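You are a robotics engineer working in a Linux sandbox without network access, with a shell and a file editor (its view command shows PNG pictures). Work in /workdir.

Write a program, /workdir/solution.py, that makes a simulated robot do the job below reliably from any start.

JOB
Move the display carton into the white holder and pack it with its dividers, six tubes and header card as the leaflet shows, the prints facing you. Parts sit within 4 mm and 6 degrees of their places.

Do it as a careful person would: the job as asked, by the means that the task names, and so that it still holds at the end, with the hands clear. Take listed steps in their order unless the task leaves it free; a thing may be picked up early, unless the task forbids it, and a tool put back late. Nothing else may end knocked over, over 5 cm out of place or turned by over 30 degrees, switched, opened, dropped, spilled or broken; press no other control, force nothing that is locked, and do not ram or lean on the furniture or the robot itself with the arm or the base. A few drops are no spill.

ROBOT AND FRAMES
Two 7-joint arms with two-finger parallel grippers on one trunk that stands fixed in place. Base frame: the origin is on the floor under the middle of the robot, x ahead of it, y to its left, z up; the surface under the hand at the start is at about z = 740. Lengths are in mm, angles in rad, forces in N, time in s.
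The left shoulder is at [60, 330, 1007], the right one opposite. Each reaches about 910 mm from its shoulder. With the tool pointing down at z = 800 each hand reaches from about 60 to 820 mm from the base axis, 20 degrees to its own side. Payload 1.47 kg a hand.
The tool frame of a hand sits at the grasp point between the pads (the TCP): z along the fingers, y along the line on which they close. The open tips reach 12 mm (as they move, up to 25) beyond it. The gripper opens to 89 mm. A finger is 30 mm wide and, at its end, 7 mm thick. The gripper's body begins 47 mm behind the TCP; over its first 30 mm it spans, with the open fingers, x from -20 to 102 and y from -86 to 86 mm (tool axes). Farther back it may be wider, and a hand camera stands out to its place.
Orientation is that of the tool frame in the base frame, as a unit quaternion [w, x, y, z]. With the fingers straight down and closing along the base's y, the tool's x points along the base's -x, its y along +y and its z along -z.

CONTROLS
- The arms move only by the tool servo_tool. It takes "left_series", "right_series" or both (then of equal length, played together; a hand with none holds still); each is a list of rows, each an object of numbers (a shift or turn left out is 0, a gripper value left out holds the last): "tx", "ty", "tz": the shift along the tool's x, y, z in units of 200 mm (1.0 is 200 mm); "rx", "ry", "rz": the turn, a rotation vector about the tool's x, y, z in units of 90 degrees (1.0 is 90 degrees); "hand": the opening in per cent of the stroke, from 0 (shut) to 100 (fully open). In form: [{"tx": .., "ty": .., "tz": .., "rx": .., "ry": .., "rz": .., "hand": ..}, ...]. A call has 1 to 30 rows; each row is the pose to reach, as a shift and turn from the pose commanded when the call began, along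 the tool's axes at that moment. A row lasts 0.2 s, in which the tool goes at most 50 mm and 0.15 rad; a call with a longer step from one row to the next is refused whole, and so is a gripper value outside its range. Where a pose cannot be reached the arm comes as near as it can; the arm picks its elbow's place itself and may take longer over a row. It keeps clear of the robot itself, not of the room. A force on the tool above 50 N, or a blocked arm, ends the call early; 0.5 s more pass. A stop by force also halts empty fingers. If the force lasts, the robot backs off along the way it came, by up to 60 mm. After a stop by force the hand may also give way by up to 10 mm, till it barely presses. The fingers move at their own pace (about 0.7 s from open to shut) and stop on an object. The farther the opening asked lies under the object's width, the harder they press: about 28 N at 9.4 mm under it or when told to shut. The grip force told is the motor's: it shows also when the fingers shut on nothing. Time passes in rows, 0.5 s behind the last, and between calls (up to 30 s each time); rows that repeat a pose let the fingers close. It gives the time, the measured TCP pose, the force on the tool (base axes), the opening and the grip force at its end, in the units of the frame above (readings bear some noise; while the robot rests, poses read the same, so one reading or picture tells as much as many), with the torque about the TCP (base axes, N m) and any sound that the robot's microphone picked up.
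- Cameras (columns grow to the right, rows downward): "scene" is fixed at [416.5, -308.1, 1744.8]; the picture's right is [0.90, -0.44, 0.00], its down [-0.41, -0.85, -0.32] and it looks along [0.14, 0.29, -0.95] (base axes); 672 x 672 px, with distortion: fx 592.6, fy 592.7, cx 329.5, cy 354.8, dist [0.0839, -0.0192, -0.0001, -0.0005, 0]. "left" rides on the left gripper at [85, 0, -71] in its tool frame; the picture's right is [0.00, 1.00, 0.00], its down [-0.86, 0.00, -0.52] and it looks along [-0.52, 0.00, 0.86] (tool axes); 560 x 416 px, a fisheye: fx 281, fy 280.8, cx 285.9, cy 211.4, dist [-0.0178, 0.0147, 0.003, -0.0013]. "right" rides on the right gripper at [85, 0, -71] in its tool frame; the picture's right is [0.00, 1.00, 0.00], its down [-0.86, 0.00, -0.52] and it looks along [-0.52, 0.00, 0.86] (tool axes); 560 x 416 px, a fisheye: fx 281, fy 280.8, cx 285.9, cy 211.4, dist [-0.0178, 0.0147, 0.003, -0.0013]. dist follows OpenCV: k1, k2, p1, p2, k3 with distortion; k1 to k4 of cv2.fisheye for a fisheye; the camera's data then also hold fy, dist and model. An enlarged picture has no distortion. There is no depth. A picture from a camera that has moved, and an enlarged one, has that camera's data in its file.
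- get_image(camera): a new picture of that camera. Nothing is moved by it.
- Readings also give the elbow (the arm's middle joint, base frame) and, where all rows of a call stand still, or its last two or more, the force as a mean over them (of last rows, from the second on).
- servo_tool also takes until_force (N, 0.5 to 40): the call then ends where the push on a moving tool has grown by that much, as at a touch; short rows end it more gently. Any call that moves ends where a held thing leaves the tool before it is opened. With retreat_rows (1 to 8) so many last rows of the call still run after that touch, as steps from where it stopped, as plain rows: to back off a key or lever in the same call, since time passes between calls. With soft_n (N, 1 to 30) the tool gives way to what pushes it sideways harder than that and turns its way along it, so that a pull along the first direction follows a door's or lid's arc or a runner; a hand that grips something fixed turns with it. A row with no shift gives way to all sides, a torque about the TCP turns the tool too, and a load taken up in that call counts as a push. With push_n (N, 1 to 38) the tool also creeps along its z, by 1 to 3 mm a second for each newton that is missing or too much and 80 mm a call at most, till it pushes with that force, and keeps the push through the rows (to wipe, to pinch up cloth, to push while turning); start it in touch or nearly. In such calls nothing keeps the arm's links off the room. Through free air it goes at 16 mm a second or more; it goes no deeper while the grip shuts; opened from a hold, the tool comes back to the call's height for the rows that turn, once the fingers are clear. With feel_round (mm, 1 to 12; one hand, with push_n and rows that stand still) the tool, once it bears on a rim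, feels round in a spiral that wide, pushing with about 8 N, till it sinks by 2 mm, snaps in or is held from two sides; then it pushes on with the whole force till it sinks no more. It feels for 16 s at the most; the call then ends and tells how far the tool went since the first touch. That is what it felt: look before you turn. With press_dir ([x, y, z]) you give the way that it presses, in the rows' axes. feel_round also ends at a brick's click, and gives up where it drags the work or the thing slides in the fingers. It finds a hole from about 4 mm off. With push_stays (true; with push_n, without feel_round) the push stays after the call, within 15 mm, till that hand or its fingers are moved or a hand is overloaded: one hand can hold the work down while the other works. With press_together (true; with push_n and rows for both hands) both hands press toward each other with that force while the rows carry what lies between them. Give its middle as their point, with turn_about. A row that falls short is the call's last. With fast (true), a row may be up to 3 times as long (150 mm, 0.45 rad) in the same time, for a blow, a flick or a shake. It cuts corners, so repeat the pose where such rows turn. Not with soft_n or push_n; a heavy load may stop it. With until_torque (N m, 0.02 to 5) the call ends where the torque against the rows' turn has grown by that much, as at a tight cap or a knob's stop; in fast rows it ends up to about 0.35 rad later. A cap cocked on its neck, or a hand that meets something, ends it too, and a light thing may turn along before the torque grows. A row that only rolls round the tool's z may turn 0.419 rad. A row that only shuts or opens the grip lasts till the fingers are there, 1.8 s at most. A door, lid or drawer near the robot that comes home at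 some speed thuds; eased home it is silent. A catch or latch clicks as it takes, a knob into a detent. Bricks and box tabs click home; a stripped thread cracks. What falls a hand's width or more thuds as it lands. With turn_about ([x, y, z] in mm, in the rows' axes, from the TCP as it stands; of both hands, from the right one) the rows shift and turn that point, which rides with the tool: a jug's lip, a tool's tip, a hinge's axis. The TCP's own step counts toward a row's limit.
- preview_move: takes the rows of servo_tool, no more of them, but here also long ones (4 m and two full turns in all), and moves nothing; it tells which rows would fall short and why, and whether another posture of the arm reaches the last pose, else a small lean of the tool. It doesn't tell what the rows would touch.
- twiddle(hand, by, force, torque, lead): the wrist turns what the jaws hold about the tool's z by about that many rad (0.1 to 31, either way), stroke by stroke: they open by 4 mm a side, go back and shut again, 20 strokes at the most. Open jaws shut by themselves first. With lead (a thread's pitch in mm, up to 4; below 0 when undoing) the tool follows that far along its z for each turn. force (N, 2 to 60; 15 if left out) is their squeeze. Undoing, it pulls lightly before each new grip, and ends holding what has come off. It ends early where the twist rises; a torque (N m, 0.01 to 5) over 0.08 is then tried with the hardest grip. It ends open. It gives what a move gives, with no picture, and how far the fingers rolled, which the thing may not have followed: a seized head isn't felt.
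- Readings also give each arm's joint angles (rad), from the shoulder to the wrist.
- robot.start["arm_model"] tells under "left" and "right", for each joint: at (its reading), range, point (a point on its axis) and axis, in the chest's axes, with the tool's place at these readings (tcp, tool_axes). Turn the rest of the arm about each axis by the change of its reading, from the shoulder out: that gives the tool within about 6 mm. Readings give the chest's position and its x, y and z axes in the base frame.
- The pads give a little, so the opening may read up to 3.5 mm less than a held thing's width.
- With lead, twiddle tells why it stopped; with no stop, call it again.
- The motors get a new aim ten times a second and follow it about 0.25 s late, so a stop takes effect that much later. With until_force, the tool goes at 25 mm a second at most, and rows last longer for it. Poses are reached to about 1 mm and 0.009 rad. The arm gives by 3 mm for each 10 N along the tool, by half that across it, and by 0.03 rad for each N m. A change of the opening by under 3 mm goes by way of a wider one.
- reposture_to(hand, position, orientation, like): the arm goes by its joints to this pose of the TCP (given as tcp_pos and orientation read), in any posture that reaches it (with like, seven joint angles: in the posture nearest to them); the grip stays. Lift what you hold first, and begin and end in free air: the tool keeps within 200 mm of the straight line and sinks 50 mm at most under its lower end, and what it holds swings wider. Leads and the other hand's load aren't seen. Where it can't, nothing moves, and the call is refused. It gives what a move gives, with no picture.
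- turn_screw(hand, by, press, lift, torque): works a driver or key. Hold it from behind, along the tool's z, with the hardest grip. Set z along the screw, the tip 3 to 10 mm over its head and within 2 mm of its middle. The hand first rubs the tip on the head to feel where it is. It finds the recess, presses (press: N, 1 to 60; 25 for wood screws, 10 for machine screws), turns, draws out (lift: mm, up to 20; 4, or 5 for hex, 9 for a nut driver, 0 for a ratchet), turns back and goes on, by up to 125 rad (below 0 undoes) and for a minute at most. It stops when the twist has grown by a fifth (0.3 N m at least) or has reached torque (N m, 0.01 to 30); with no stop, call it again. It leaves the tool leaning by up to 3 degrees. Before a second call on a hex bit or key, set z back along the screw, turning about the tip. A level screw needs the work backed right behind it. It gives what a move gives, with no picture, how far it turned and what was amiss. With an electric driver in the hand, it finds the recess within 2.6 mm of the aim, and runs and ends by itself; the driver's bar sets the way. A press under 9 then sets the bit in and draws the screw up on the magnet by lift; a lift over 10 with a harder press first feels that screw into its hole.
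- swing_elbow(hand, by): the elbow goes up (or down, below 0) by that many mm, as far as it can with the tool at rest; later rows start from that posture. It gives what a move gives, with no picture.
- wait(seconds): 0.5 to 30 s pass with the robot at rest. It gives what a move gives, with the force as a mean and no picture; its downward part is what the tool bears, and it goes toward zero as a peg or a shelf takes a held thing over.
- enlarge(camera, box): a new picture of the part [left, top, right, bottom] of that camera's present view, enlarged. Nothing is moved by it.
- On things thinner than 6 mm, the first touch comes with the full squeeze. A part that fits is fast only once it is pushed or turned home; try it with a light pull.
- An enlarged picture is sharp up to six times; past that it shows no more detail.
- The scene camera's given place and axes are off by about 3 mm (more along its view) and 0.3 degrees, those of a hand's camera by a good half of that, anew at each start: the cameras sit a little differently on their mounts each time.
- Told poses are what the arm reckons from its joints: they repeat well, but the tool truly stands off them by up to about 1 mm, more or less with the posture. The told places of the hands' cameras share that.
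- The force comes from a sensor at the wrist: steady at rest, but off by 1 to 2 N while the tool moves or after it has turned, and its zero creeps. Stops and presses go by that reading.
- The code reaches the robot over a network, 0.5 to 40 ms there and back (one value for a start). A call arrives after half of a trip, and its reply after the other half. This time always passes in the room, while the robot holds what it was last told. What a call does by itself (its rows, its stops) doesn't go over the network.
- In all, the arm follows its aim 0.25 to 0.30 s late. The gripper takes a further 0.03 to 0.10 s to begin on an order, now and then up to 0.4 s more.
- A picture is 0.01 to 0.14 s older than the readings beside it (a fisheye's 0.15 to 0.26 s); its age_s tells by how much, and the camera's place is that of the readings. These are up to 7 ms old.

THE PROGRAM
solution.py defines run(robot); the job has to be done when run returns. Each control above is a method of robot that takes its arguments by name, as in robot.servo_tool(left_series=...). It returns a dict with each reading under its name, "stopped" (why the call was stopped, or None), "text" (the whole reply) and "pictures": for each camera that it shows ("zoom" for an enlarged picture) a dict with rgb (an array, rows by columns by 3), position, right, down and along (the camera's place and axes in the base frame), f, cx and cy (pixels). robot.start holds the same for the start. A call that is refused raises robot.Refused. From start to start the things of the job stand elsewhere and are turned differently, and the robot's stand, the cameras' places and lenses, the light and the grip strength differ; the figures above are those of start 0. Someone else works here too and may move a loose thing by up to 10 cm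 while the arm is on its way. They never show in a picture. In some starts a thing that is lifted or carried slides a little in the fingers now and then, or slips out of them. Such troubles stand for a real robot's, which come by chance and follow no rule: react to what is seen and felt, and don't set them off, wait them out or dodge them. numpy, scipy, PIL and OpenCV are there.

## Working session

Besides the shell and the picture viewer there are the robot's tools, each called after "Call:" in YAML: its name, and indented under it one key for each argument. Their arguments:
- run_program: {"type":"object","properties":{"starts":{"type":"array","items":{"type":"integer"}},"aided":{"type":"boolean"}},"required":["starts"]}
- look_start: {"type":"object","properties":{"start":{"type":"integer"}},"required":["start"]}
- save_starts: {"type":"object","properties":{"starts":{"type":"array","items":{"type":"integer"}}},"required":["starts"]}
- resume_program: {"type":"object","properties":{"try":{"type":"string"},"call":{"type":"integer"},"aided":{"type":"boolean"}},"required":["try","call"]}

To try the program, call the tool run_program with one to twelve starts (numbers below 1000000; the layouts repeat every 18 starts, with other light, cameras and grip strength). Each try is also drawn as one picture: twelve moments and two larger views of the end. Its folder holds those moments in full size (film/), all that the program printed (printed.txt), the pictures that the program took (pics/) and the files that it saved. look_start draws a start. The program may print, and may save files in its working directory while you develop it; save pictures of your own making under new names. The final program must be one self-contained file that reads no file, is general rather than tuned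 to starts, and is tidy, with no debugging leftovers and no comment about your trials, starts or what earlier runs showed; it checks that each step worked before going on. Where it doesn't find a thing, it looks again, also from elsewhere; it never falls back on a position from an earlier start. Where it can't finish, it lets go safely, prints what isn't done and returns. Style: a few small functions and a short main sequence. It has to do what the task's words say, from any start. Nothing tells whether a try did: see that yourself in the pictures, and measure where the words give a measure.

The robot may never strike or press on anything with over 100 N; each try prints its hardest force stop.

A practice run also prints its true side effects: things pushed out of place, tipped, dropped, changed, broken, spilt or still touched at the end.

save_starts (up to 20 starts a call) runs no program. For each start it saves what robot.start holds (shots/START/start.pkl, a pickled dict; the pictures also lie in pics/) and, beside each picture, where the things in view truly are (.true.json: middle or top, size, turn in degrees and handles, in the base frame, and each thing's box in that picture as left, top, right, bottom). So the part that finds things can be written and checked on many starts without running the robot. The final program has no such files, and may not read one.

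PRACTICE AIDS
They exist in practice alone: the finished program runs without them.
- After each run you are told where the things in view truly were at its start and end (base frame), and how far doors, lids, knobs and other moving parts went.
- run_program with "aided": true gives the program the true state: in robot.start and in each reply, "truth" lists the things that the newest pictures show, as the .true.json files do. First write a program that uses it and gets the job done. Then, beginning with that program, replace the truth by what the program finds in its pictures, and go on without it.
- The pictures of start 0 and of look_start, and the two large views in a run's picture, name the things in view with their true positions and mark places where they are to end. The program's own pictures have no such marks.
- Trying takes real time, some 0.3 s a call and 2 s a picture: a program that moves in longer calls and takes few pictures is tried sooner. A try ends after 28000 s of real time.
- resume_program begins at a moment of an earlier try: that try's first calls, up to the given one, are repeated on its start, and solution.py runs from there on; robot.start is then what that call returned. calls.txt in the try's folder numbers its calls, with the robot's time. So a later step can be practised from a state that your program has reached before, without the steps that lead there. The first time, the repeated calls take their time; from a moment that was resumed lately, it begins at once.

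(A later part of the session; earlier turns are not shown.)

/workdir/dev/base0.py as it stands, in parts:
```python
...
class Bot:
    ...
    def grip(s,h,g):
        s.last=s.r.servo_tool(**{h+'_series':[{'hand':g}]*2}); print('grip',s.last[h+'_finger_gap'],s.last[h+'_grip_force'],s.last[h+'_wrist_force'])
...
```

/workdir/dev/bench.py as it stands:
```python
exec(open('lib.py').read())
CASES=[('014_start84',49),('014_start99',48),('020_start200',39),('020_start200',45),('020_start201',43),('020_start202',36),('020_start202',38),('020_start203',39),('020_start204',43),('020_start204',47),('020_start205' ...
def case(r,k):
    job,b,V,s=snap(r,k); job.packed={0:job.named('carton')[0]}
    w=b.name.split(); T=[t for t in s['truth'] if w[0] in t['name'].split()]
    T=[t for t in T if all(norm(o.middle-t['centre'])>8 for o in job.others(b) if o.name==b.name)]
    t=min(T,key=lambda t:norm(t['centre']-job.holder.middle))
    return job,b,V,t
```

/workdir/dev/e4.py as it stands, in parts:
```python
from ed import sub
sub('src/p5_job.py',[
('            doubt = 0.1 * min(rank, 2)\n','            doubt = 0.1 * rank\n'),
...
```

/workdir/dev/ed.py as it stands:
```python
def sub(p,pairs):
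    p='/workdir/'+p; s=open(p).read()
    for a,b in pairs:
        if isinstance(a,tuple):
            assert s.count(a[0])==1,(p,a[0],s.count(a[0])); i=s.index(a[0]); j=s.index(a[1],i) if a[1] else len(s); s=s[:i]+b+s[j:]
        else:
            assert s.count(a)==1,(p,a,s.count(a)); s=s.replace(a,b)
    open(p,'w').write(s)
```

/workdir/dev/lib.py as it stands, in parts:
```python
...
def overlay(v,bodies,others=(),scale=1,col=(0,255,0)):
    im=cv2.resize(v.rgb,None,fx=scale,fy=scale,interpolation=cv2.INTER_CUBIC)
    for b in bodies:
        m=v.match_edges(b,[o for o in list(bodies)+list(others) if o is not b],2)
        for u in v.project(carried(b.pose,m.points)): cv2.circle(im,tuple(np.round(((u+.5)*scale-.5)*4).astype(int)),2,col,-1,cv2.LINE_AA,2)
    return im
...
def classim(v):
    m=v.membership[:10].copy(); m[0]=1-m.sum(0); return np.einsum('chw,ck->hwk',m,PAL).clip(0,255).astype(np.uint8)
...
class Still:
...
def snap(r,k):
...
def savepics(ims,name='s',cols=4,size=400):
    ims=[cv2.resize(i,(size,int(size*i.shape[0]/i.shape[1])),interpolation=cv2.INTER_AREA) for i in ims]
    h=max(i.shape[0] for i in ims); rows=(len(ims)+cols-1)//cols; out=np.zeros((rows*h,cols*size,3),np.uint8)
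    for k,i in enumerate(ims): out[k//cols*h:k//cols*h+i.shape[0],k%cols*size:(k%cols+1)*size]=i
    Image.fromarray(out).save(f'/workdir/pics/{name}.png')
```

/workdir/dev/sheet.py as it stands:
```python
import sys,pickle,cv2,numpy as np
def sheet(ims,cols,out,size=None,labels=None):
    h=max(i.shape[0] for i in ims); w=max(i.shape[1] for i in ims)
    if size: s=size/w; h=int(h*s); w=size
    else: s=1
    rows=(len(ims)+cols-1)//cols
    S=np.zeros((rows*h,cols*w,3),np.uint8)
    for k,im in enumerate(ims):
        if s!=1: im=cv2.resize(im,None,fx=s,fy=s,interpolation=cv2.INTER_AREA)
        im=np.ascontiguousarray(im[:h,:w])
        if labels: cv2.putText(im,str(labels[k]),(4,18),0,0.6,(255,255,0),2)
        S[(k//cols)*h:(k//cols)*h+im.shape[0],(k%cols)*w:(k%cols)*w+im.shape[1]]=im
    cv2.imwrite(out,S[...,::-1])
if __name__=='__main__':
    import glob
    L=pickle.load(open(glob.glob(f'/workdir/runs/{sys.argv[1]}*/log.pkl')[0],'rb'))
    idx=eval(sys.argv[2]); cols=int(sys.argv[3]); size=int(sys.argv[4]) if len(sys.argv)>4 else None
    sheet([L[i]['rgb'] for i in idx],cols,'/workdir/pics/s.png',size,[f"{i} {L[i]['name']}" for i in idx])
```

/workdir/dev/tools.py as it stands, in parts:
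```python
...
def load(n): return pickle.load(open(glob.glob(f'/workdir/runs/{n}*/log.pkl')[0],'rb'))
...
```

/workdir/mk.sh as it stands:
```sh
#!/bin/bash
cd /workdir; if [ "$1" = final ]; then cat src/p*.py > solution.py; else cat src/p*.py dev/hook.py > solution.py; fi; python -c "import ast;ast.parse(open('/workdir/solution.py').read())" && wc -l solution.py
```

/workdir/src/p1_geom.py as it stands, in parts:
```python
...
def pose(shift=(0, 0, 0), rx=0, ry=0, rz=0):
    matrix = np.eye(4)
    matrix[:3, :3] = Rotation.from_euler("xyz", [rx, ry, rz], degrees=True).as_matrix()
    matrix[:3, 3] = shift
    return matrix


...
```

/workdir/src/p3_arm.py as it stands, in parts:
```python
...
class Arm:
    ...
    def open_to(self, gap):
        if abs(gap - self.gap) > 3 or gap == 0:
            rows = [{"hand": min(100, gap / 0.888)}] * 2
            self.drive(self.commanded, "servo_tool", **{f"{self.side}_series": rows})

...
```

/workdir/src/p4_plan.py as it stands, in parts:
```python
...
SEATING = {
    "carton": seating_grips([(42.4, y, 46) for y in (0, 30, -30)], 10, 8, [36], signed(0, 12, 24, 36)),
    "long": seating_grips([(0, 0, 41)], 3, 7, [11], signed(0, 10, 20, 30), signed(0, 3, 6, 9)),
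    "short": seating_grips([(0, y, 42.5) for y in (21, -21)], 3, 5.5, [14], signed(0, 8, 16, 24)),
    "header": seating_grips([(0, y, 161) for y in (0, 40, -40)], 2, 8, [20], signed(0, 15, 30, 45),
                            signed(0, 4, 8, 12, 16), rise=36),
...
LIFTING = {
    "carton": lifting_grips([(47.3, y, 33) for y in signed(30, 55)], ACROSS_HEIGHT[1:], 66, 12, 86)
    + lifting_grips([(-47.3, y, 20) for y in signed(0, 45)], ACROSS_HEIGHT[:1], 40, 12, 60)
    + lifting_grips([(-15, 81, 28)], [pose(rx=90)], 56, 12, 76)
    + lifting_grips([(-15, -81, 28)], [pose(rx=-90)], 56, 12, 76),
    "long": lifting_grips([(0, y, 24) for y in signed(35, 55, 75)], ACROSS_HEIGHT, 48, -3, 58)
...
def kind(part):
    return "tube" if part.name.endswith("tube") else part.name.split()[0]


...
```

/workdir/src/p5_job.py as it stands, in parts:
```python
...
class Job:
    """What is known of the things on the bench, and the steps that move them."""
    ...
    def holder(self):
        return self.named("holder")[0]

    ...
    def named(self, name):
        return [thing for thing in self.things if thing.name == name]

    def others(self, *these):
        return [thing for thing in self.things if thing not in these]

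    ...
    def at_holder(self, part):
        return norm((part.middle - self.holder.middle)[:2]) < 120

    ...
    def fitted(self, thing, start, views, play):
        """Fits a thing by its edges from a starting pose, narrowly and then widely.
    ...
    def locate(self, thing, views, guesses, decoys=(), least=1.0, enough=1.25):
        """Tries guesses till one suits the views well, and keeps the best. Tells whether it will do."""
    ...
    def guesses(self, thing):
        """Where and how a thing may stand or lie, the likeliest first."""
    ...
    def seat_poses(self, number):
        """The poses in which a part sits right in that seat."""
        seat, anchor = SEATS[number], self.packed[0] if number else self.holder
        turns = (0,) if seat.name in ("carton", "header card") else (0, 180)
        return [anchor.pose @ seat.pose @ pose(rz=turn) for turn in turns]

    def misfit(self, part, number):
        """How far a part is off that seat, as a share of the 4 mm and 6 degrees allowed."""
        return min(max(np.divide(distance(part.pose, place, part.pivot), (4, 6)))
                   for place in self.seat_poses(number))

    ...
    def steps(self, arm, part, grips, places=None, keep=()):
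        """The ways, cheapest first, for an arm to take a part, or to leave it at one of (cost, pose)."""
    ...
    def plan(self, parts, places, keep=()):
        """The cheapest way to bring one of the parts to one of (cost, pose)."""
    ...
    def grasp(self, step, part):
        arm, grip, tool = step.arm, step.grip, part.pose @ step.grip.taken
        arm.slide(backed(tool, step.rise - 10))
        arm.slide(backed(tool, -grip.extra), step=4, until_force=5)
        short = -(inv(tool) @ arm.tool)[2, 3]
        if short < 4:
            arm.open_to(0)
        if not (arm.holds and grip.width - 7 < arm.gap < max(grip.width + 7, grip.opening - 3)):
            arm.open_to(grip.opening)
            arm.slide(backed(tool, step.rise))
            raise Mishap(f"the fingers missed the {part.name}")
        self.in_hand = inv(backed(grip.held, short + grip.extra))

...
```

View /workdir/pics/s.png

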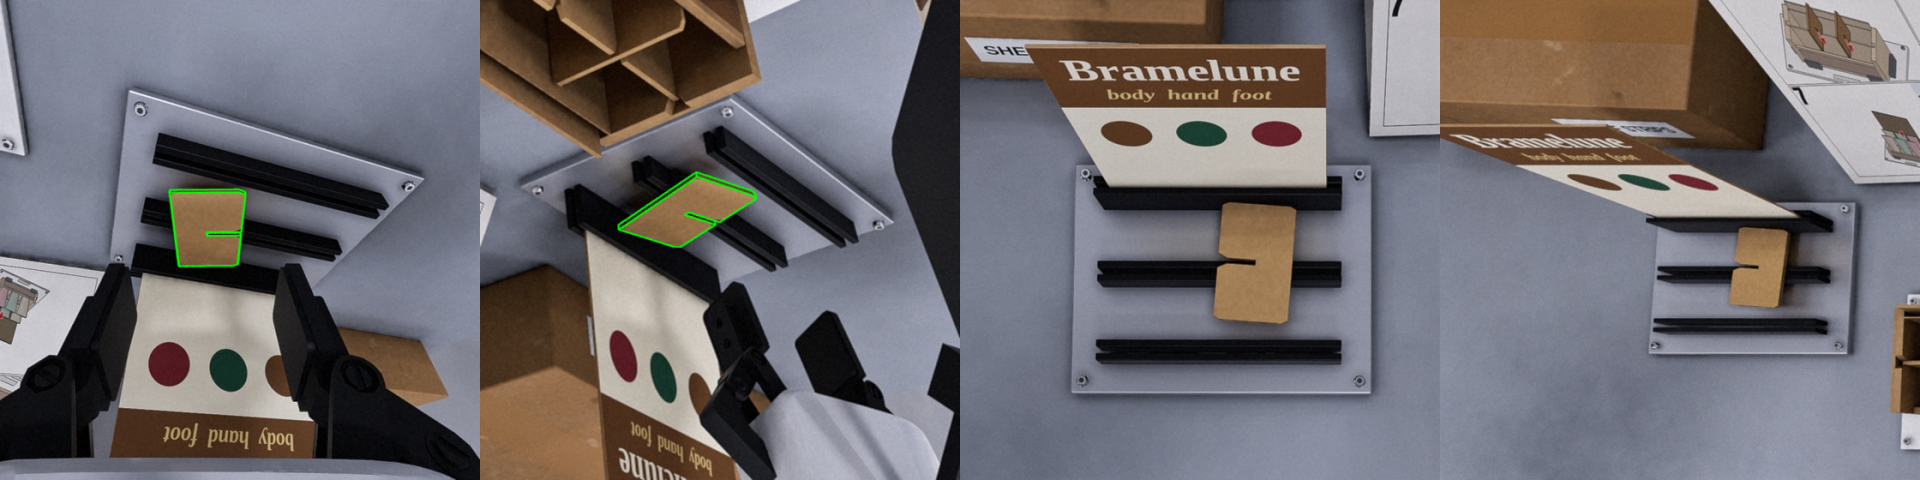

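```bash
cd /workdir/dev; export OMP_NUM_THREADS=1 OPENBLAS_NUM_THREADS=1; cat > e5.py <<'E'
from ed import sub
sub('src/p5_job.py',[('''            arm.open_to(0)
''','''            arm.open_to(max(0, grip.width - 12))
''')])
E
python e5.py; cat > t77.py <<'E'
exec(open('bench.py').read())
TRUE={**pickle.load(open('true0.pkl','rb')),**pickle.load(open('true1.pkl','rb'))}
r,k='020_start204',47
j,b,V,t=case(r,k); b.pose=TRUE[r,k]; job=Job(Still(0)); job.things=j.things; job.packed=j.packed
for J in (jams,lambda *a:False):
    jams=J; n=2
    if any(job.misfit(o,2)<1 for o in job.named(b.name) if o is not b): n=3
    P=[(0,p) for p in job.seat_poses(n)]; plan=job.plan([b],P); print(n,b.middle-job.holder.middle,plan and plan.cost, sum(len(job.steps(a,b,LIFTING[kind(b)]+SEATING[kind(b)])) for a in job.arms), [len(job.steps(a,b,SEATING[kind(b)],P)) for a in job.arms])
print([(o.name,(o.middle-job.holder.middle).round()) for o in job.others(b) if job.at_holder(o)])
E
python t77.py; cat drop.py
```

```text
2 [ 0.23 40.48 47.89] None 24 [0, 0]
2 [ 0.23 40.48 47.89] None 48 [0, 0]
[('holder', array([0., 0., 0.])), ('carton', array([ 3., -0., 25.])), ('long divider', array([ 1., -0., 20.])), ('short divider', array([-27.,  -8.,  39.]))]
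exec(open('/workdir/dev/t17.py').read().split("if __name__")[0])
def world(s,n):
    """scene just before seat n is filled"""
    job=Job(Still(s)); job.things=loadW(s)
    for k in range(n):
        part=job.loose(SEATS[k].name)[-1] if k!=3 else job.loose(SEATS[k].name)[0]
        part.pose=job.seat_poses(k)[0]; job.packed[k]=part
    # no loose tubes on the holder
    job.things=[t for t in job.things if not(t.name in TUBES and t not in job.packed.values() and job.at_holder(t))]
    return job
def sdf(bodies,lo,hi,h=1.0):
    shape=((hi-lo)/h).astype(int); D=np.empty(shape,np.float32); D[:]=np.minimum(4,lo[2]+h*np.arange(shape[2])-BENCH_TOP)
    S=Solids(bodies)
    for c,p in zip(S.corners,S.planes):
        a=np.clip(((c.min(0)-4-lo)/h).astype(int),0,shape); b=np.clip(((c.max(0)+5-lo)/h).astype(int),0,shape)
        if (b<=a).any(): continue
        g=np.ix_(*[lo[i]+h*np.arange(a[i],b[i],dtype=np.float32) for i in range(3)]); d=None
        for n in p.astype(np.float32):
            e=n[0]*g[0]+n[1]*g[1]+n[2]*g[2]+n[3]; d=e if d is None else np.maximum(d,e)
        sl=tuple(slice(a[i],b[i]) for i in range(3)); D[sl]=np.minimum(D[sl],d)
    return D
def simulate(job,part,poses,vel,T=2.0,dt=3e-4,mu=0.6):
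    c=job.holder.pose[:3,3]; lo=np.array([c[0]-260,c[1]-280,730.]); hi=np.array([c[0]+330,c[1]+540,940.])
    others=[b for b in job.others(part)]
    others+= [Body(Shape((GREY,[box((-77.5,77.5),(-99.6,99.6),(-9,6))])),job.named('rack')[0].pose),Body(Shape((GREY,[box((-80,76),(-112,112),(-9,6))])),job.holder.pose)]
    D=sdf(others,lo,hi); sh=np.array(D.shape); Df=D.ravel(); st=np.array([sh[1]*sh[2],sh[2],1])
    P=np.vstack(part.shape.corners); w,hh=np.ptp(P[:,1]),np.ptp(P[:,2]); stp=5 if w*hh<1e4 else 8
    g=[(0,y,z) for y in np.linspace(-w/2+1,w/2-1,int(w/stp)) for z in np.linspace(1,hh-1,int(hh/stp))]
    g+=[(0,y,z) for y in np.linspace(-w/2+1,w/2-1,int(w/2.5)) for z in (1,hh-1)]+[(0,y,z) for y in (-w/2+1,w/2-1) for z in np.linspace(1,hh-1,int(hh/2.5))]
    g=np.array(g); ins=np.any([(np.c_[g,np.ones(len(g))]@p.T).max(1)<0.01 for p in part.shape.planes],0); g=g[ins]-part.pivot; rad=1.2
    I=np.array([w*w+hh*hh,hh*hh,w*w])/12
    R=poses[:,:3,:3].copy(); x=carried(poses,part.pivot[None])[:,0]; v=vel.copy(); om=RANDOM.normal(size=x.shape)*0.7; N=len(x)
    for k in range(int(T/dt)):
        if k%12==0:
            r=g@R.transpose(0,2,1); q=np.clip(r+x[:,None]-lo+0.5,1,sh-2).astype(int); near=Df[q@st]<3.9; ni,pi=np.nonzero(near)
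        F=np.zeros((N,3)); M=np.zeros((N,3))
        if len(ni):
            r=np.einsum('nij,nj->ni',R[ni],g[pi]); p=np.clip(r+x[ni]-lo,1,sh-3); q=(p+0.5).astype(int); i=q@st
            gr=np.stack([Df[i+s]-Df[i-s] for s in st],1)/2; d=rad-(Df[i]+((p-q)*gr).sum(1)); m=d>0
            r,gr,d,n_=r[m],unit(gr[m]),d[m],ni[m]; cnt=np.maximum(np.bincount(n_,minlength=N),1)[n_]**0.8
            u=v[n_]+np.cross(om[n_],r); un=(u*gr).sum(1); fn=np.maximum(0,5e5*d-600*un)/cnt
            ut=u-un[:,None]*gr; sp=norm(ut,axis=1)+1e-9; f=fn[:,None]*gr-ut*(np.minimum(mu*fn,500*sp/cnt)/sp)[:,None]
            np.add.at(F,n_,f); np.add.at(M,n_,np.cross(r,f))
        v+=dt*(F+(0,0,-9810)); ob=np.einsum('nji,nj->ni',R,om); ob+=dt*(np.einsum('nji,nj->ni',R,M)-np.cross(ob,I*ob))/I; om=np.einsum('nij,nj->ni',R,ob)*(1-1.5*dt)
        x+=dt*v; R=Rotation.from_rotvec(om*dt).as_matrix()@R
    out=np.tile(np.eye(4),(N,1,1)); out[:,:3,:3]=R; out[:,:3,3]=x-R@part.pivot
    return out,norm(v,axis=1)
if 'drop.py' in sys.argv[0]:
    for s,n in eval(sys.argv[1]):
        job=world(s,n); part=job.loose(SEATS[n].name)[-1]; a,b=part.pose,min(job.seat_poses(n),key=lambda p:norm(p-part.pose)); N=40; t0=time.time()
        f=np.clip(RANDOM.uniform(-0.5,1.15,N),0,1); P=np.array([nudged(a,np.r_[k*(b-a)[:3,3],k*np.degrees(turn_between(a,b))],np.zeros(3)) for k in f])
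        P[:,2,3]=np.where((f==0)|(f==1),RANDOM.uniform(795,880,N),880); P=nudged(P,RANDOM.normal(size=(N,6))*(1,1,0,2,2,2),part.pivot)
        vel=((f>0)&(f<1))[:,None]*unit((b-a)[:3,3])*RANDOM.uniform(0,200,(N,1))
        out,sp=simulate(job,part,P,vel); pickle.dump((f,out),open(f'/workdir/dev/D{s}_{n}.pkl','wb'))
        print(s,n,round(time.time()-t0),'s; still moving',(sp>15).sum(),flush=True)
def draw(job,part,size=200,half=130,extra=(),az=200):
    c=part.middle; d=unit(np.array([np.cos(np.radians(az)),np.sin(np.radians(az)),1.0])); eye=c+d*900; rt=unit(np.cross([0,0,1],d)); up=np.cross(d,rt)
    u=np.linspace(-half,half,size); rays=unit((c+u[None,:,None]*rt-u[:,None,None]*up).reshape(-1,3)-eye)
    S=Solids([part]+job.others(part)+[BENCH]+list(extra)); dep,nm,so=S.cast(eye,rays); col=np.vstack([PAL,[(200,200,200),(230,230,230)]])[S.colours[so]]; col[S.colours[so]==BLACK]=70; col[S.colours[so]==ANY]=(90,90,160)
    col[(so>=0)&(so<len(part.shape.colours))]=(255,190,40)
    return (col*(0.55+0.45*(nm@unit(np.array([-.5,.3,.8]))))[:,None].clip(0,1)).reshape(size,size,3).astype(np.uint8)
def cases(s,n):
    job=world(s,n); part=job.loose(SEATS[n].name)[-1]; f,out=pickle.load(open(f'/workdir/dev/D{s}_{n}.pkl','rb'))
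    for k,p in enumerate(out):
        part.pose=p; yield job,part,f[k]
NOS=[(42, 1, 1), (42, 1, 2), (42, 1, 3), (42, 1, 11), (42, 1, 13), (42, 1, 15), (42, 1, 18), (42, 1, 20), (42, 1, 21), (42, 1, 29), (42, 1, 32), (42, 1, 35), (42, 1, 39), (43, 2, 20), (44, 1, 1), (44, 1, 9), (44, 1, 12), (44, 1, 13), (44, 1, 16), (44, 1, 19), (44, 1, 22), (44, 1, 25), (44, 1, 28), (44, 1, 32), (44, 1, 33), (44, 1, 34), (44, 1, 39),(47, 3, 10), (47, 3, 20), (49, 10, 6), (49, 10, 11), (49, 10, 13), (49, 10, 16), (49, 10, 30), (49, 10, 34)]
def nocase(s,n,k):
    for i,c in enumerate(cases(s,n)):
        if i==k: return c
```

```bash
cd /workdir; echo '{"drop":{"tube":0.3,"header":1.0},"where":[0.3,1.6],"attempts":8,"times":1}' > dev/cfg.json; ./mk.sh
```

```text
1766 solution.py
```

Call:
run_program:
  starts: [272,273,275,278,279,282,283,286]
  aided: true

```text
start 272: the program ran to its end; ended at 1159 s after 621 calls; force stops 0; side effects: none; picture: runs/024_start272/film.png
truly, at the start (base frame, mm): display carton middle [455.0, 196.0, 773.0], turned -163.0 degrees; long divider middle [700.0, 120.0, 770.0], turned -90.0 degrees; short divider middle [648.0, 166.0, 770.0], turned -90.0 degrees; short divider middle [648.0, 74.0, 770.0], turned -90.0 degrees; display tube middle [480.0, -121.0, 799.0], turned 68.0 degrees; display tube middle [529.0, -450.0, 799.0], turned -151.0 degrees; display tube middle [477.0, -238.0, 799.0], turned -146.0 degrees; display tube middle [730.0, -233.0, 799.0], turned -161.0 degrees; display tube middle [580.0, -259.0, 805.0], turned 3.0 degrees; display tube middle [740.0, -86.0, 799.0], turned 49.0 degrees; header card middle [753.0, 120.0, 831.0], turned -90.0 degrees
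truly, at the end (base frame, mm): display carton middle [606.0, -149.0, 779.0], turned -90.0 degrees; long divider middle [604.0, -150.0, 773.0], turned -90.0 degrees; short divider middle [604.0, -175.0, 773.0], turned 0.0 degrees; short divider middle [605.0, -125.0, 773.0], turned -180.0 degrees; display tube middle [625.0, -100.0, 808.0], turned 90.0 degrees; display tube middle [583.0, -101.0, 808.0], turned 90.0 degrees; display tube middle [625.0, -150.0, 808.0], turned -90.0 degrees; display tube middle [584.0, -150.0, 808.0], turned -90.0 degrees; display tube middle [584.0, -199.0, 808.0], turned -90.0 degrees; display tube middle [625.0, -198.0, 808.0], turned 91.0 degrees; header card middle [647.0, -150.0, 834.0], turned -90.0 degrees
carton: practice drop
cream tube: practice drop
header card: practice drop
header card: out of reach
The display is packed.

start 273: the program ran to its end; ended at 1009 s after 513 calls; force stops 0; side effects: none; picture: runs/024_start273/film.png
truly, at the start (base frame, mm): display carton middle [456.0, 107.0, 773.0], turned 53.0 degrees; long divider middle [700.0, 170.0, 770.0], turned -90.0 degrees; short divider middle [648.0, 216.0, 770.0], turned -90.0 degrees; short divider middle [648.0, 124.0, 770.0], turned -90.0 degrees; display tube middle [339.0, -211.0, 799.0], turned -67.0 degrees; display tube middle [452.0, -181.0, 799.0], turned 93.0 degrees; display tube middle [515.0, -269.0, 799.0], turned 164.0 degrees; display tube middle [482.0, -335.0, 799.0], turned -26.0 degrees; display tube middle [505.0, -429.0, 799.0], turned 22.0 degrees; display tube middle [728.0, -181.0, 799.0], turned 148.0 degrees; header card middle [753.0, 170.0, 831.0], turned -90.0 degrees
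truly, at the end (base frame, mm): display carton middle [607.0, -100.0, 779.0], turned -90.0 degrees; long divider middle [605.0, -99.0, 773.0], turned -90.0 degrees; short divider middle [605.0, -124.0, 773.0], turned 0.0 degrees; short divider middle [605.0, -75.0, 773.0], turned 0.0 degrees; display tube middle [585.0, -50.0, 808.0], turned -91.0 degrees; display tube middle [626.0, -51.0, 808.0], turned 90.0 degrees; display tube middle [626.0, -100.0, 808.0], turned -91.0 degrees; display tube middle [585.0, -99.0, 808.0], turned 89.0 degrees; display tube middle [585.0, -148.0, 808.0], turned -90.0 degrees; display tube middle [625.0, -149.0, 808.0], turned -90.0 degrees; header card middle [736.0, -66.0, 744.0], turned 0.0 degrees
pink tube: practice drop
header card: practice drop
header card: no way to get at the header card
header card: no way to get at the header card
header card: no way to get at the header card
header card: no way to get at the header card
Not done: header card

start 275: the program ran to its end; ended at 1291 s after 633 calls; force stops 0; side effects: none; picture: runs/024_start275/film.png
truly, at the start (base frame, mm): display carton middle [355.0, 185.0, 773.0], turned 65.0 degrees; long divider middle [700.0, 320.0, 770.0], turned -90.0 degrees; short divider middle [648.0, 366.0, 770.0], turned -90.0 degrees; short divider middle [648.0, 274.0, 770.0], turned -90.0 degrees; display tube middle [454.0, -36.0, 799.0], turned -23.0 degrees; display tube middle [668.0, -333.0, 805.0], turned 25.0 degrees; display tube middle [674.0, 76.0, 805.0], turned 95.0 degrees; display tube middle [470.0, -145.0, 799.0], turned 34.0 degrees; display tube middle [470.0, 46.0, 799.0], turned -60.0 degrees; display tube middle [726.0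, -54.0, 799.0], turned 180.0 degrees; header card middle [753.0, 320.0, 831.0], turned -90.0 degrees
truly, at the end (base frame, mm): display carton middle [608.0, 51.0, 779.0], turned -90.0 degrees; long divider middle [607.0, 51.0, 773.0], turned -90.0 degrees; short divider middle [606.0, 27.0, 773.0], turned 163.0 degrees; short divider middle [607.0, 76.0, 773.0], turned -8.0 degrees; display tube middle [627.0, 99.0, 808.0], turned -90.0 degrees; display tube middle [586.0, 99.0, 808.0], turned -90.0 degrees; display tube middle [627.0, 50.0, 808.0], turned 90.0 degrees; display tube middle [587.0, 56.0, 808.0], turned 90.0 degrees; display tube middle [625.0, 0.0, 808.0], turned -88.0 degrees; display tube middle [585.0, 2.0, 808.0], turned 90.0 degrees; header card middle [650.0, 51.0, 834.0], turned -90.0 degrees
green tube: practice drop
cream tube: practice drop
pink tube: practice drop
green tube: no way to get at the green tube
green tube: no way to get at the green tube
green tube: no way to get at the green tube
green tube: no way to get at the green tube
green tube: no way to get at the green tube
green tube: no way to get at the green tube
green tube: no way to get at the green tube
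green tube: no way to get at the green tube
Not done: green tube, header card

start 278: the program ran to its end; ended at 81 s after 33 calls; force stops 0; side effects: none; picture: runs/024_start278/film.png
truly, at the start (base frame, mm): display carton middle [463.0, 79.0, 773.0], turned 52.0 degrees; long divider middle [700.0, 120.0, 770.0], turned -90.0 degrees; short divider middle [648.0, 166.0, 770.0], turned -90.0 degrees; short divider middle [648.0, 74.0, 770.0], turned -90.0 degrees; display tube middle [404.0, -158.0, 799.0], turned -173.0 degrees; display tube middle [528.0, -410.0, 799.0], turned 127.0 degrees; display tube middle [588.0, -83.0, 805.0], turned 118.0 degrees; display tube middle [641.0, -583.0, 799.0], turned -179.0 degrees; display tube middle [608.0, -216.0, 805.0], turned -148.0 degrees; display tube middle [733.0, -190.0, 799.0], turned 122.0 degrees; header card middle [753.0, 120.0, 831.0], turned -90.0 degrees
truly, at the end (base frame, mm): display carton middle [463.0, 79.0, 773.0], turned 52.0 degrees; long divider middle [700.0, 120.0, 770.0], turned -90.0 degrees; short divider middle [648.0, 166.0, 770.0], turned -90.0 degrees; short divider middle [648.0, 74.0, 770.0], turned -90.0 degrees; display tube middle [404.0, -158.0, 799.0], turned -173.0 degrees; display tube middle [528.0, -410.0, 799.0], turned 127.0 degrees; display tube middle [588.0, -83.0, 805.0], turned 118.0 degrees; display tube middle [641.0, -583.0, 799.0], turned -179.0 degrees; display tube middle [608.0, -216.0, 805.0], turned -148.0 degrees; display tube middle [733.0, -190.0, 799.0], turned 122.0 degrees; header card middle [753.0, 120.0, 831.0], turned -90.0 degrees
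the holder or the rack is not to be seen
Not done: carton, long divider, short divider, short divider, cream tube, green tube, pink tube, cream tube, green tube, pink tube, header card

start 279: the program ran to its end; ended at 1006 s after 533 calls; force stops 0; side effects: none; picture: runs/024_start279/film.png
truly, at the start (base frame, mm): display carton middle [365.0, 105.0, 773.0], turned 29.0 degrees; long divider middle [700.0, 270.0, 770.0], turned -90.0 degrees; short divider middle [648.0, 316.0, 770.0], turned -90.0 degrees; short divider middle [648.0, 224.0, 770.0], turned -90.0 degrees; display tube middle [760.0, -37.0, 799.0], turned 178.0 degrees; display tube middle [424.0, -175.0, 799.0], turned 19.0 degrees; display tube middle [745.0, -116.0, 799.0], turned 167.0 degrees; display tube middle [475.0, -334.0, 799.0], turned 77.0 degrees; display tube middle [724.0, -381.0, 799.0], turned 32.0 degrees; display tube middle [443.0, -88.0, 799.0], turned 70.0 degrees; header card middle [753.0, 270.0, 831.0], turned -90.0 degrees
truly, at the end (base frame, mm): display carton middle [607.0, 0.0, 779.0], turned -90.0 degrees; long divider middle [605.0, -1.0, 773.0], turned -89.0 degrees; short divider middle [605.0, -25.0, 773.0], turned 0.0 degrees; short divider middle [605.0, 23.0, 773.0], turned 1.0 degrees; display tube middle [584.0, 48.0, 808.0], turned -89.0 degrees; display tube middle [625.0, 49.0, 808.0], turned 90.0 degrees; display tube middle [585.0, -1.0, 808.0], turned -90.0 degrees; display tube middle [626.0, 0.0, 808.0], turned 90.0 degrees; display tube middle [585.0, -49.0, 808.0], turned 91.0 degrees; display tube middle [628.0, -49.0, 808.0], turned 88.0 degrees; header card middle [647.0, -1.0, 834.0], turned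 -90.0 degrees
pink tube: practice drop
header card: practice drop
header card: out of reach
The display is packed.

start 282: the program ran to its end; ended at 1505 s after 708 calls; force stops 0; side effects: none; picture: runs/024_start282/film.png
truly, at the start (base frame, mm): display carton middle [444.0, 168.0, 773.0], turned -148.0 degrees; long divider middle [700.0, 120.0, 770.0], turned -90.0 degrees; short divider middle [648.0, 166.0, 770.0], turned -90.0 degrees; short divider middle [648.0, 74.0, 770.0], turned -90.0 degrees; display tube middle [655.0, -141.0, 805.0], turned 4.0 degrees; display tube middle [746.0, -378.0, 799.0], turned -97.0 degrees; display tube middle [590.0, -112.0, 805.0], turned 141.0 degrees; display tube middle [600.0, -217.0, 805.0], turned -47.0 degrees; display tube middle [489.0, -447.0, 799.0], turned -20.0 degrees; display tube middle [472.0, -326.0, 799.0], turned -117.0 degrees; header card middle [753.0, 120.0, 831.0], turned -90.0 degrees
truly, at the end (base frame, mm): display carton middle [608.0, -150.0, 779.0], turned -90.0 degrees; long divider middle [606.0, -150.0, 773.0], turned -90.0 degrees; short divider middle [606.0, -175.0, 773.0], turned 0.0 degrees; short divider middle [606.0, -126.0, 773.0], turned -180.0 degrees; display tube middle [627.0, -101.0, 808.0], turned 90.0 degrees; display tube middle [586.0, -102.0, 808.0], turned 90.0 degrees; display tube middle [585.0, -150.0, 808.0], turned -90.0 degrees; display tube middle [626.0, -150.0, 808.0], turned 90.0 degrees; display tube middle [626.0, -199.0, 808.0], turned 90.0 degrees; display tube middle [586.0, -200.0, 808.0], turned -90.0 degrees; header card middle [649.0, -150.0, 834.0], turned -90.0 degrees
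carton: practice drop
pink tube: practice drop
header card: practice drop
header card: no way to pass the header card on
header card: no way to get at the header card
header card: no way to get at the header card
header card: no way to get at the header card
The display is packed.

start 283: the program ran to its end; ended at 1306 s after 717 calls; force stops 0; side effects: none; picture: runs/024_start283/film.png
truly, at the start (base frame, mm): display carton middle [459.0, 73.0, 773.0], turned -12.0 degrees; long divider middle [700.0, 120.0, 770.0], turned -90.0 degrees; short divider middle [648.0, 166.0, 770.0], turned -90.0 degrees; short divider middle [648.0, 74.0, 770.0], turned -90.0 degrees; display tube middle [736.0, -159.0, 799.0], turned 13.0 degrees; display tube middle [677.0, -250.0, 805.0], turned -155.0 degrees; display tube middle [489.0, -392.0, 799.0], turned -11.0 degrees; display tube middle [656.0, -584.0, 799.0], turned 97.0 degrees; display tube middle [785.0, -425.0, 799.0], turned 10.0 degrees; display tube middle [613.0, -112.0, 805.0], turned -34.0 degrees; header card middle [753.0, 120.0, 831.0], turned -90.0 degrees
truly, at the end (base frame, mm): display carton middle [607.0, -149.0, 779.0], turned -90.0 degrees; long divider middle [606.0, -149.0, 773.0], turned -90.0 degrees; short divider middle [606.0, -173.0, 773.0], turned 0.0 degrees; short divider middle [606.0, -124.0, 773.0], turned 180.0 degrees; display tube middle [626.0, -100.0, 808.0], turned 90.0 degrees; display tube middle [585.0, -100.0, 808.0], turned -90.0 degrees; display tube middle [585.0, -149.0, 808.0], turned 90.0 degrees; display tube middle [626.0, -148.0, 808.0], turned -90.0 degrees; display tube middle [585.0, -197.0, 808.0], turned 90.0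 degrees; display tube middle [626.0, -198.0, 808.0], turned 90.0 degrees; header card middle [648.0, -149.0, 834.0], turned -90.0 degrees
carton: practice drop
carton: stopped (right hand): the held thing left the tool; the commanded pose is now the measured one
green tube: practice drop
green tube: stopped in row 10 (left hand): the held thing left the tool; the commanded pose is now the measured one
header card: practice drop
header card: out of reach
The display is packed.

start 286: the program ran to its end; ended at 752 s after 413 calls; force stops 0; side effects: none; picture: runs/024_start286/film.png
truly, at the start (base frame, mm): display carton middle [470.0, 255.0, 773.0], turned -85.0 degrees; long divider middle [700.0, 170.0, 770.0], turned -90.0 degrees; short divider middle [648.0, 216.0, 770.0], turned -90.0 degrees; short divider middle [648.0, 124.0, 770.0], turned -90.0 degrees; display tube middle [426.0, -153.0, 799.0], turned -62.0 degrees; display tube middle [475.0, -383.0, 799.0], turned 165.0 degrees; display tube middle [748.0, -330.0, 799.0], turned -174.0 degrees; display tube middle [658.0, -130.0, 805.0], turned 120.0 degrees; display tube middle [381.0, -422.0, 799.0], turned -64.0 degrees; display tube middle [739.0, -219.0, 799.0], turned 38.0 degrees; header card middle [753.0, 170.0, 831.0], turned -90.0 degrees
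truly, at the end (base frame, mm): display carton middle [608.0, -100.0, 779.0], turned -90.0 degrees; long divider middle [606.0, -101.0, 773.0], turned -90.0 degrees; short divider middle [605.0, -125.0, 773.0], turned -2.0 degrees; short divider middle [605.0, -76.0, 773.0], turned -1.0 degrees; display tube middle [586.0, -51.0, 808.0], turned 90.0 degrees; display tube middle [627.0, -51.0, 808.0], turned -90.0 degrees; display tube middle [586.0, -100.0, 808.0], turned -90.0 degrees; display tube middle [627.0, -100.0, 808.0], turned 90.0 degrees; display tube middle [627.0, -149.0, 808.0], turned 90.0 degrees; display tube middle [586.0, -149.0, 808.0], turned 90.0 degrees; header card middle [652.0, -99.0, 834.0], turned -90.0 degrees
carton: practice drop
header card: practice drop
The display is packed.
```

```bash
cd /workdir; sed 's/  */ /g' runs/024_start278/dbg.txt | cut -c1-170 | head -50; grep -h END runs/024*/dbg.txt
```

```text
[0 0s] cwd /workdir/runs/024_start278 {'drop': {'tube': 0.3, 'header': 1.0}, 'where': [0.3, 1.6], 'attempts': 8, 'times': 1}
[0 0s] route left [1028, 1173]
[1 4s] route right [1046, 1173]
[12 15s] route left [1172, 1095]
[14 19s] route right [1172, 1095]
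[19 24s] see#0 parcel ok [1.18] [920.9 278.6 739.8] y-4.1 t0.3 moved 1213.7/4.1 
[19 24s] see#1 parcel ok [1.11] [ 918.9 -583.9 740.1] y2.8 t0.2 moved 1316.5/2.8 
[19 24s] see#2 leaflet ok [1.46] [ 918.3 -158.1 739.9] y5.0 t0.2 moved 1189.7/5.0 
[19 24s] see#3 tray ok [1.37] [ 624.8 -418.1 739.9] y0.1 t0.1 moved 1054.8/0.1 
[19 24s] see#4 holder ok [1.25] [ 607.5 -148.5 740.1] y-0.0 t0.3 moved 968.9/0.3 
[19 24s] see#5 rack FAIL [0.84] [700.9 121.8 740.2] y0.2 t0.3 moved 1026.6/0.4 
[19 24s] see#6 rack FAIL [0.54] [984.3 59.5 739.9] y-27.8 t0.7 moved 1232.7/27.8 
[19 24s] see#7 rack FAIL [0.52] [ 882. -825.1 740.1] y6.3 t0.4 moved 1416.6/6.3 
[19 24s] route left [1095, 1056]
[20 44s] route right [1094, 1056]
[25 48s] see#8 rack FAIL [0.81] [698.6 120.8 740. ] y0.1 t0.2 moved 1024.9/0.2 
[25 48s] see#9 rack FAIL [0.59] [982.1 46.2 740.3] y-20.2 t0.3 moved 1230.8/20.2 
[25 48s] see#10 rack FAIL [0.5] [940.5 20.6 739.8] y-18.8 t0.2 moved 1196.8/18.8 
[25 48s] route left [1056, 1039]
[26 60s] route right [1056, 1039]
[30 62s] see#11 rack FAIL [0.64] [752.5 134.6 740.1] y3.1 t0.1 moved 1064.1/3.1 
[30 62s] see#12 rack FAIL [0.52] [978.5 45.6 739.9] y-24.2 t0.1 moved 1227.6/24.2 
[30 62s] see#13 rack FAIL [0.86] [699.9 120.9 740. ] y-0.1 t0.2 moved 1025.7/0.2 
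[30 62s] MISHAP the holder or the rack is not to be seen
[30 62s] LET GO
[30 62s] route right [1040, 1095]
[31 78s] route left [1039, 1095]
[33 81s] END wall 232 cpu 44
[621 1159s] END wall 2343 cpu 524
[513 1009s] END wall 2604 cpu 735
[633 1291s] END wall 3171 cpu 1122
[33 81s] END wall 232 cpu 44
[533 1006s] END wall 2592 cpu 713
[708 1504s] END wall 5939 cpu 3775
[717 1306s] END wall 2681 cpu 667
[413 752s] END wall 1791 cpu 449
```

```bash
cd /workdir; for n in rack holder tray; do echo $n $(grep -h "see#[0-9] $n " runs/0{19,2[0-4]}*/dbg.txt | sed 's/.*\[\([0-9.]*\)\] \[.*/\1/' | sort -n | tr '\n' ' '); done; cd dev; export OMP_NUM_THREADS=1 OPENBLAS_NUM_THREADS=1; cat > t78.py <<'E'
exec(open('lib.py').read())
_s=search; N=[]
def search(*a,**k):
    r=_s(*a,**k); N.append(round(float(r),2)); return r
job,b,V,s=snap('024_start278',5); Q=[]
def q(th,*a):
    x=Job.fitted(job,th,*a); Q.append(round(float(x[0]),2)); return x
job.fitted=q
for i in range(3):
    ok=job.locate(b,V,job.guesses(b)); print(ok,Q,N,b.pose[:3,3])
savepics([overlay(v,[b],job.others(b)) for v in V]+[classim(v) for v in V],cols=4,size=480)
E
python t78.py
```

```text
rack 0.44 0.47 0.47 0.47 0.52 0.54 0.59 0.81 0.83 0.84 0.86 0.87 0.87 0.87 0.88 0.89 0.9 0.9 0.9 0.9 0.91 0.91 0.91 0.92 0.94 0.95 0.95 0.97 0.97 0.97 0.97 0.97 0.97 0.98 0.98 0.98 0.99 0.99 0.99 1.0 1.0 1.02 1.03 1.03 1.03 1.03 1.03 1.04 1.04 1.04 1.04 1.05 1.05 1.06 1.06 1.06 1.07 1.07 1.07 1.08 1.09 1.11 1.12 1.12 1.13 1.14
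holder 1.16 1.19 1.21 1.25 1.25 1.25 1.26 1.27 1.3 1.32 1.32 1.35 1.35 1.36 1.37 1.39 1.39 1.4 1.41 1.41 1.41 1.42 1.42 1.42 1.44 1.44 1.45 1.46 1.48 1.48 1.48 1.49 1.49 1.5 1.5 1.51 1.51 1.52 1.53 1.54 1.54 1.55 1.55 1.56 1.56 1.57 1.58 1.59 1.59 1.6 1.61 1.61 1.63 1.64 1.64 1.68
tray 1.32 1.37 1.37 1.38 1.4 1.4 1.41 1.42 1.43 1.46 1.49 1.5 1.51 1.51 1.51 1.52 1.52 1.52 1.53 1.54 1.54 1.54 1.55 1.55 1.55 1.56 1.57 1.58 1.59 1.6 1.6 1.61 1.61 1.61 1.62 1.62 1.63 1.64 1.64 1.65 1.66 1.67 1.67 1.67 1.67 1.68 1.68 1.68 1.7 1.7 1.72 1.72 1.73 1.74 1.77 1.81
False [0.83] [0.12] [700.28 121.84 740.36]
False [0.83, 0.83] [0.12, 0.12] [701.26 121.71 739.51]
False [0.83, 0.83, 0.83] [0.12, 0.12, 0.12] [701.22 121.73 739.93]
```

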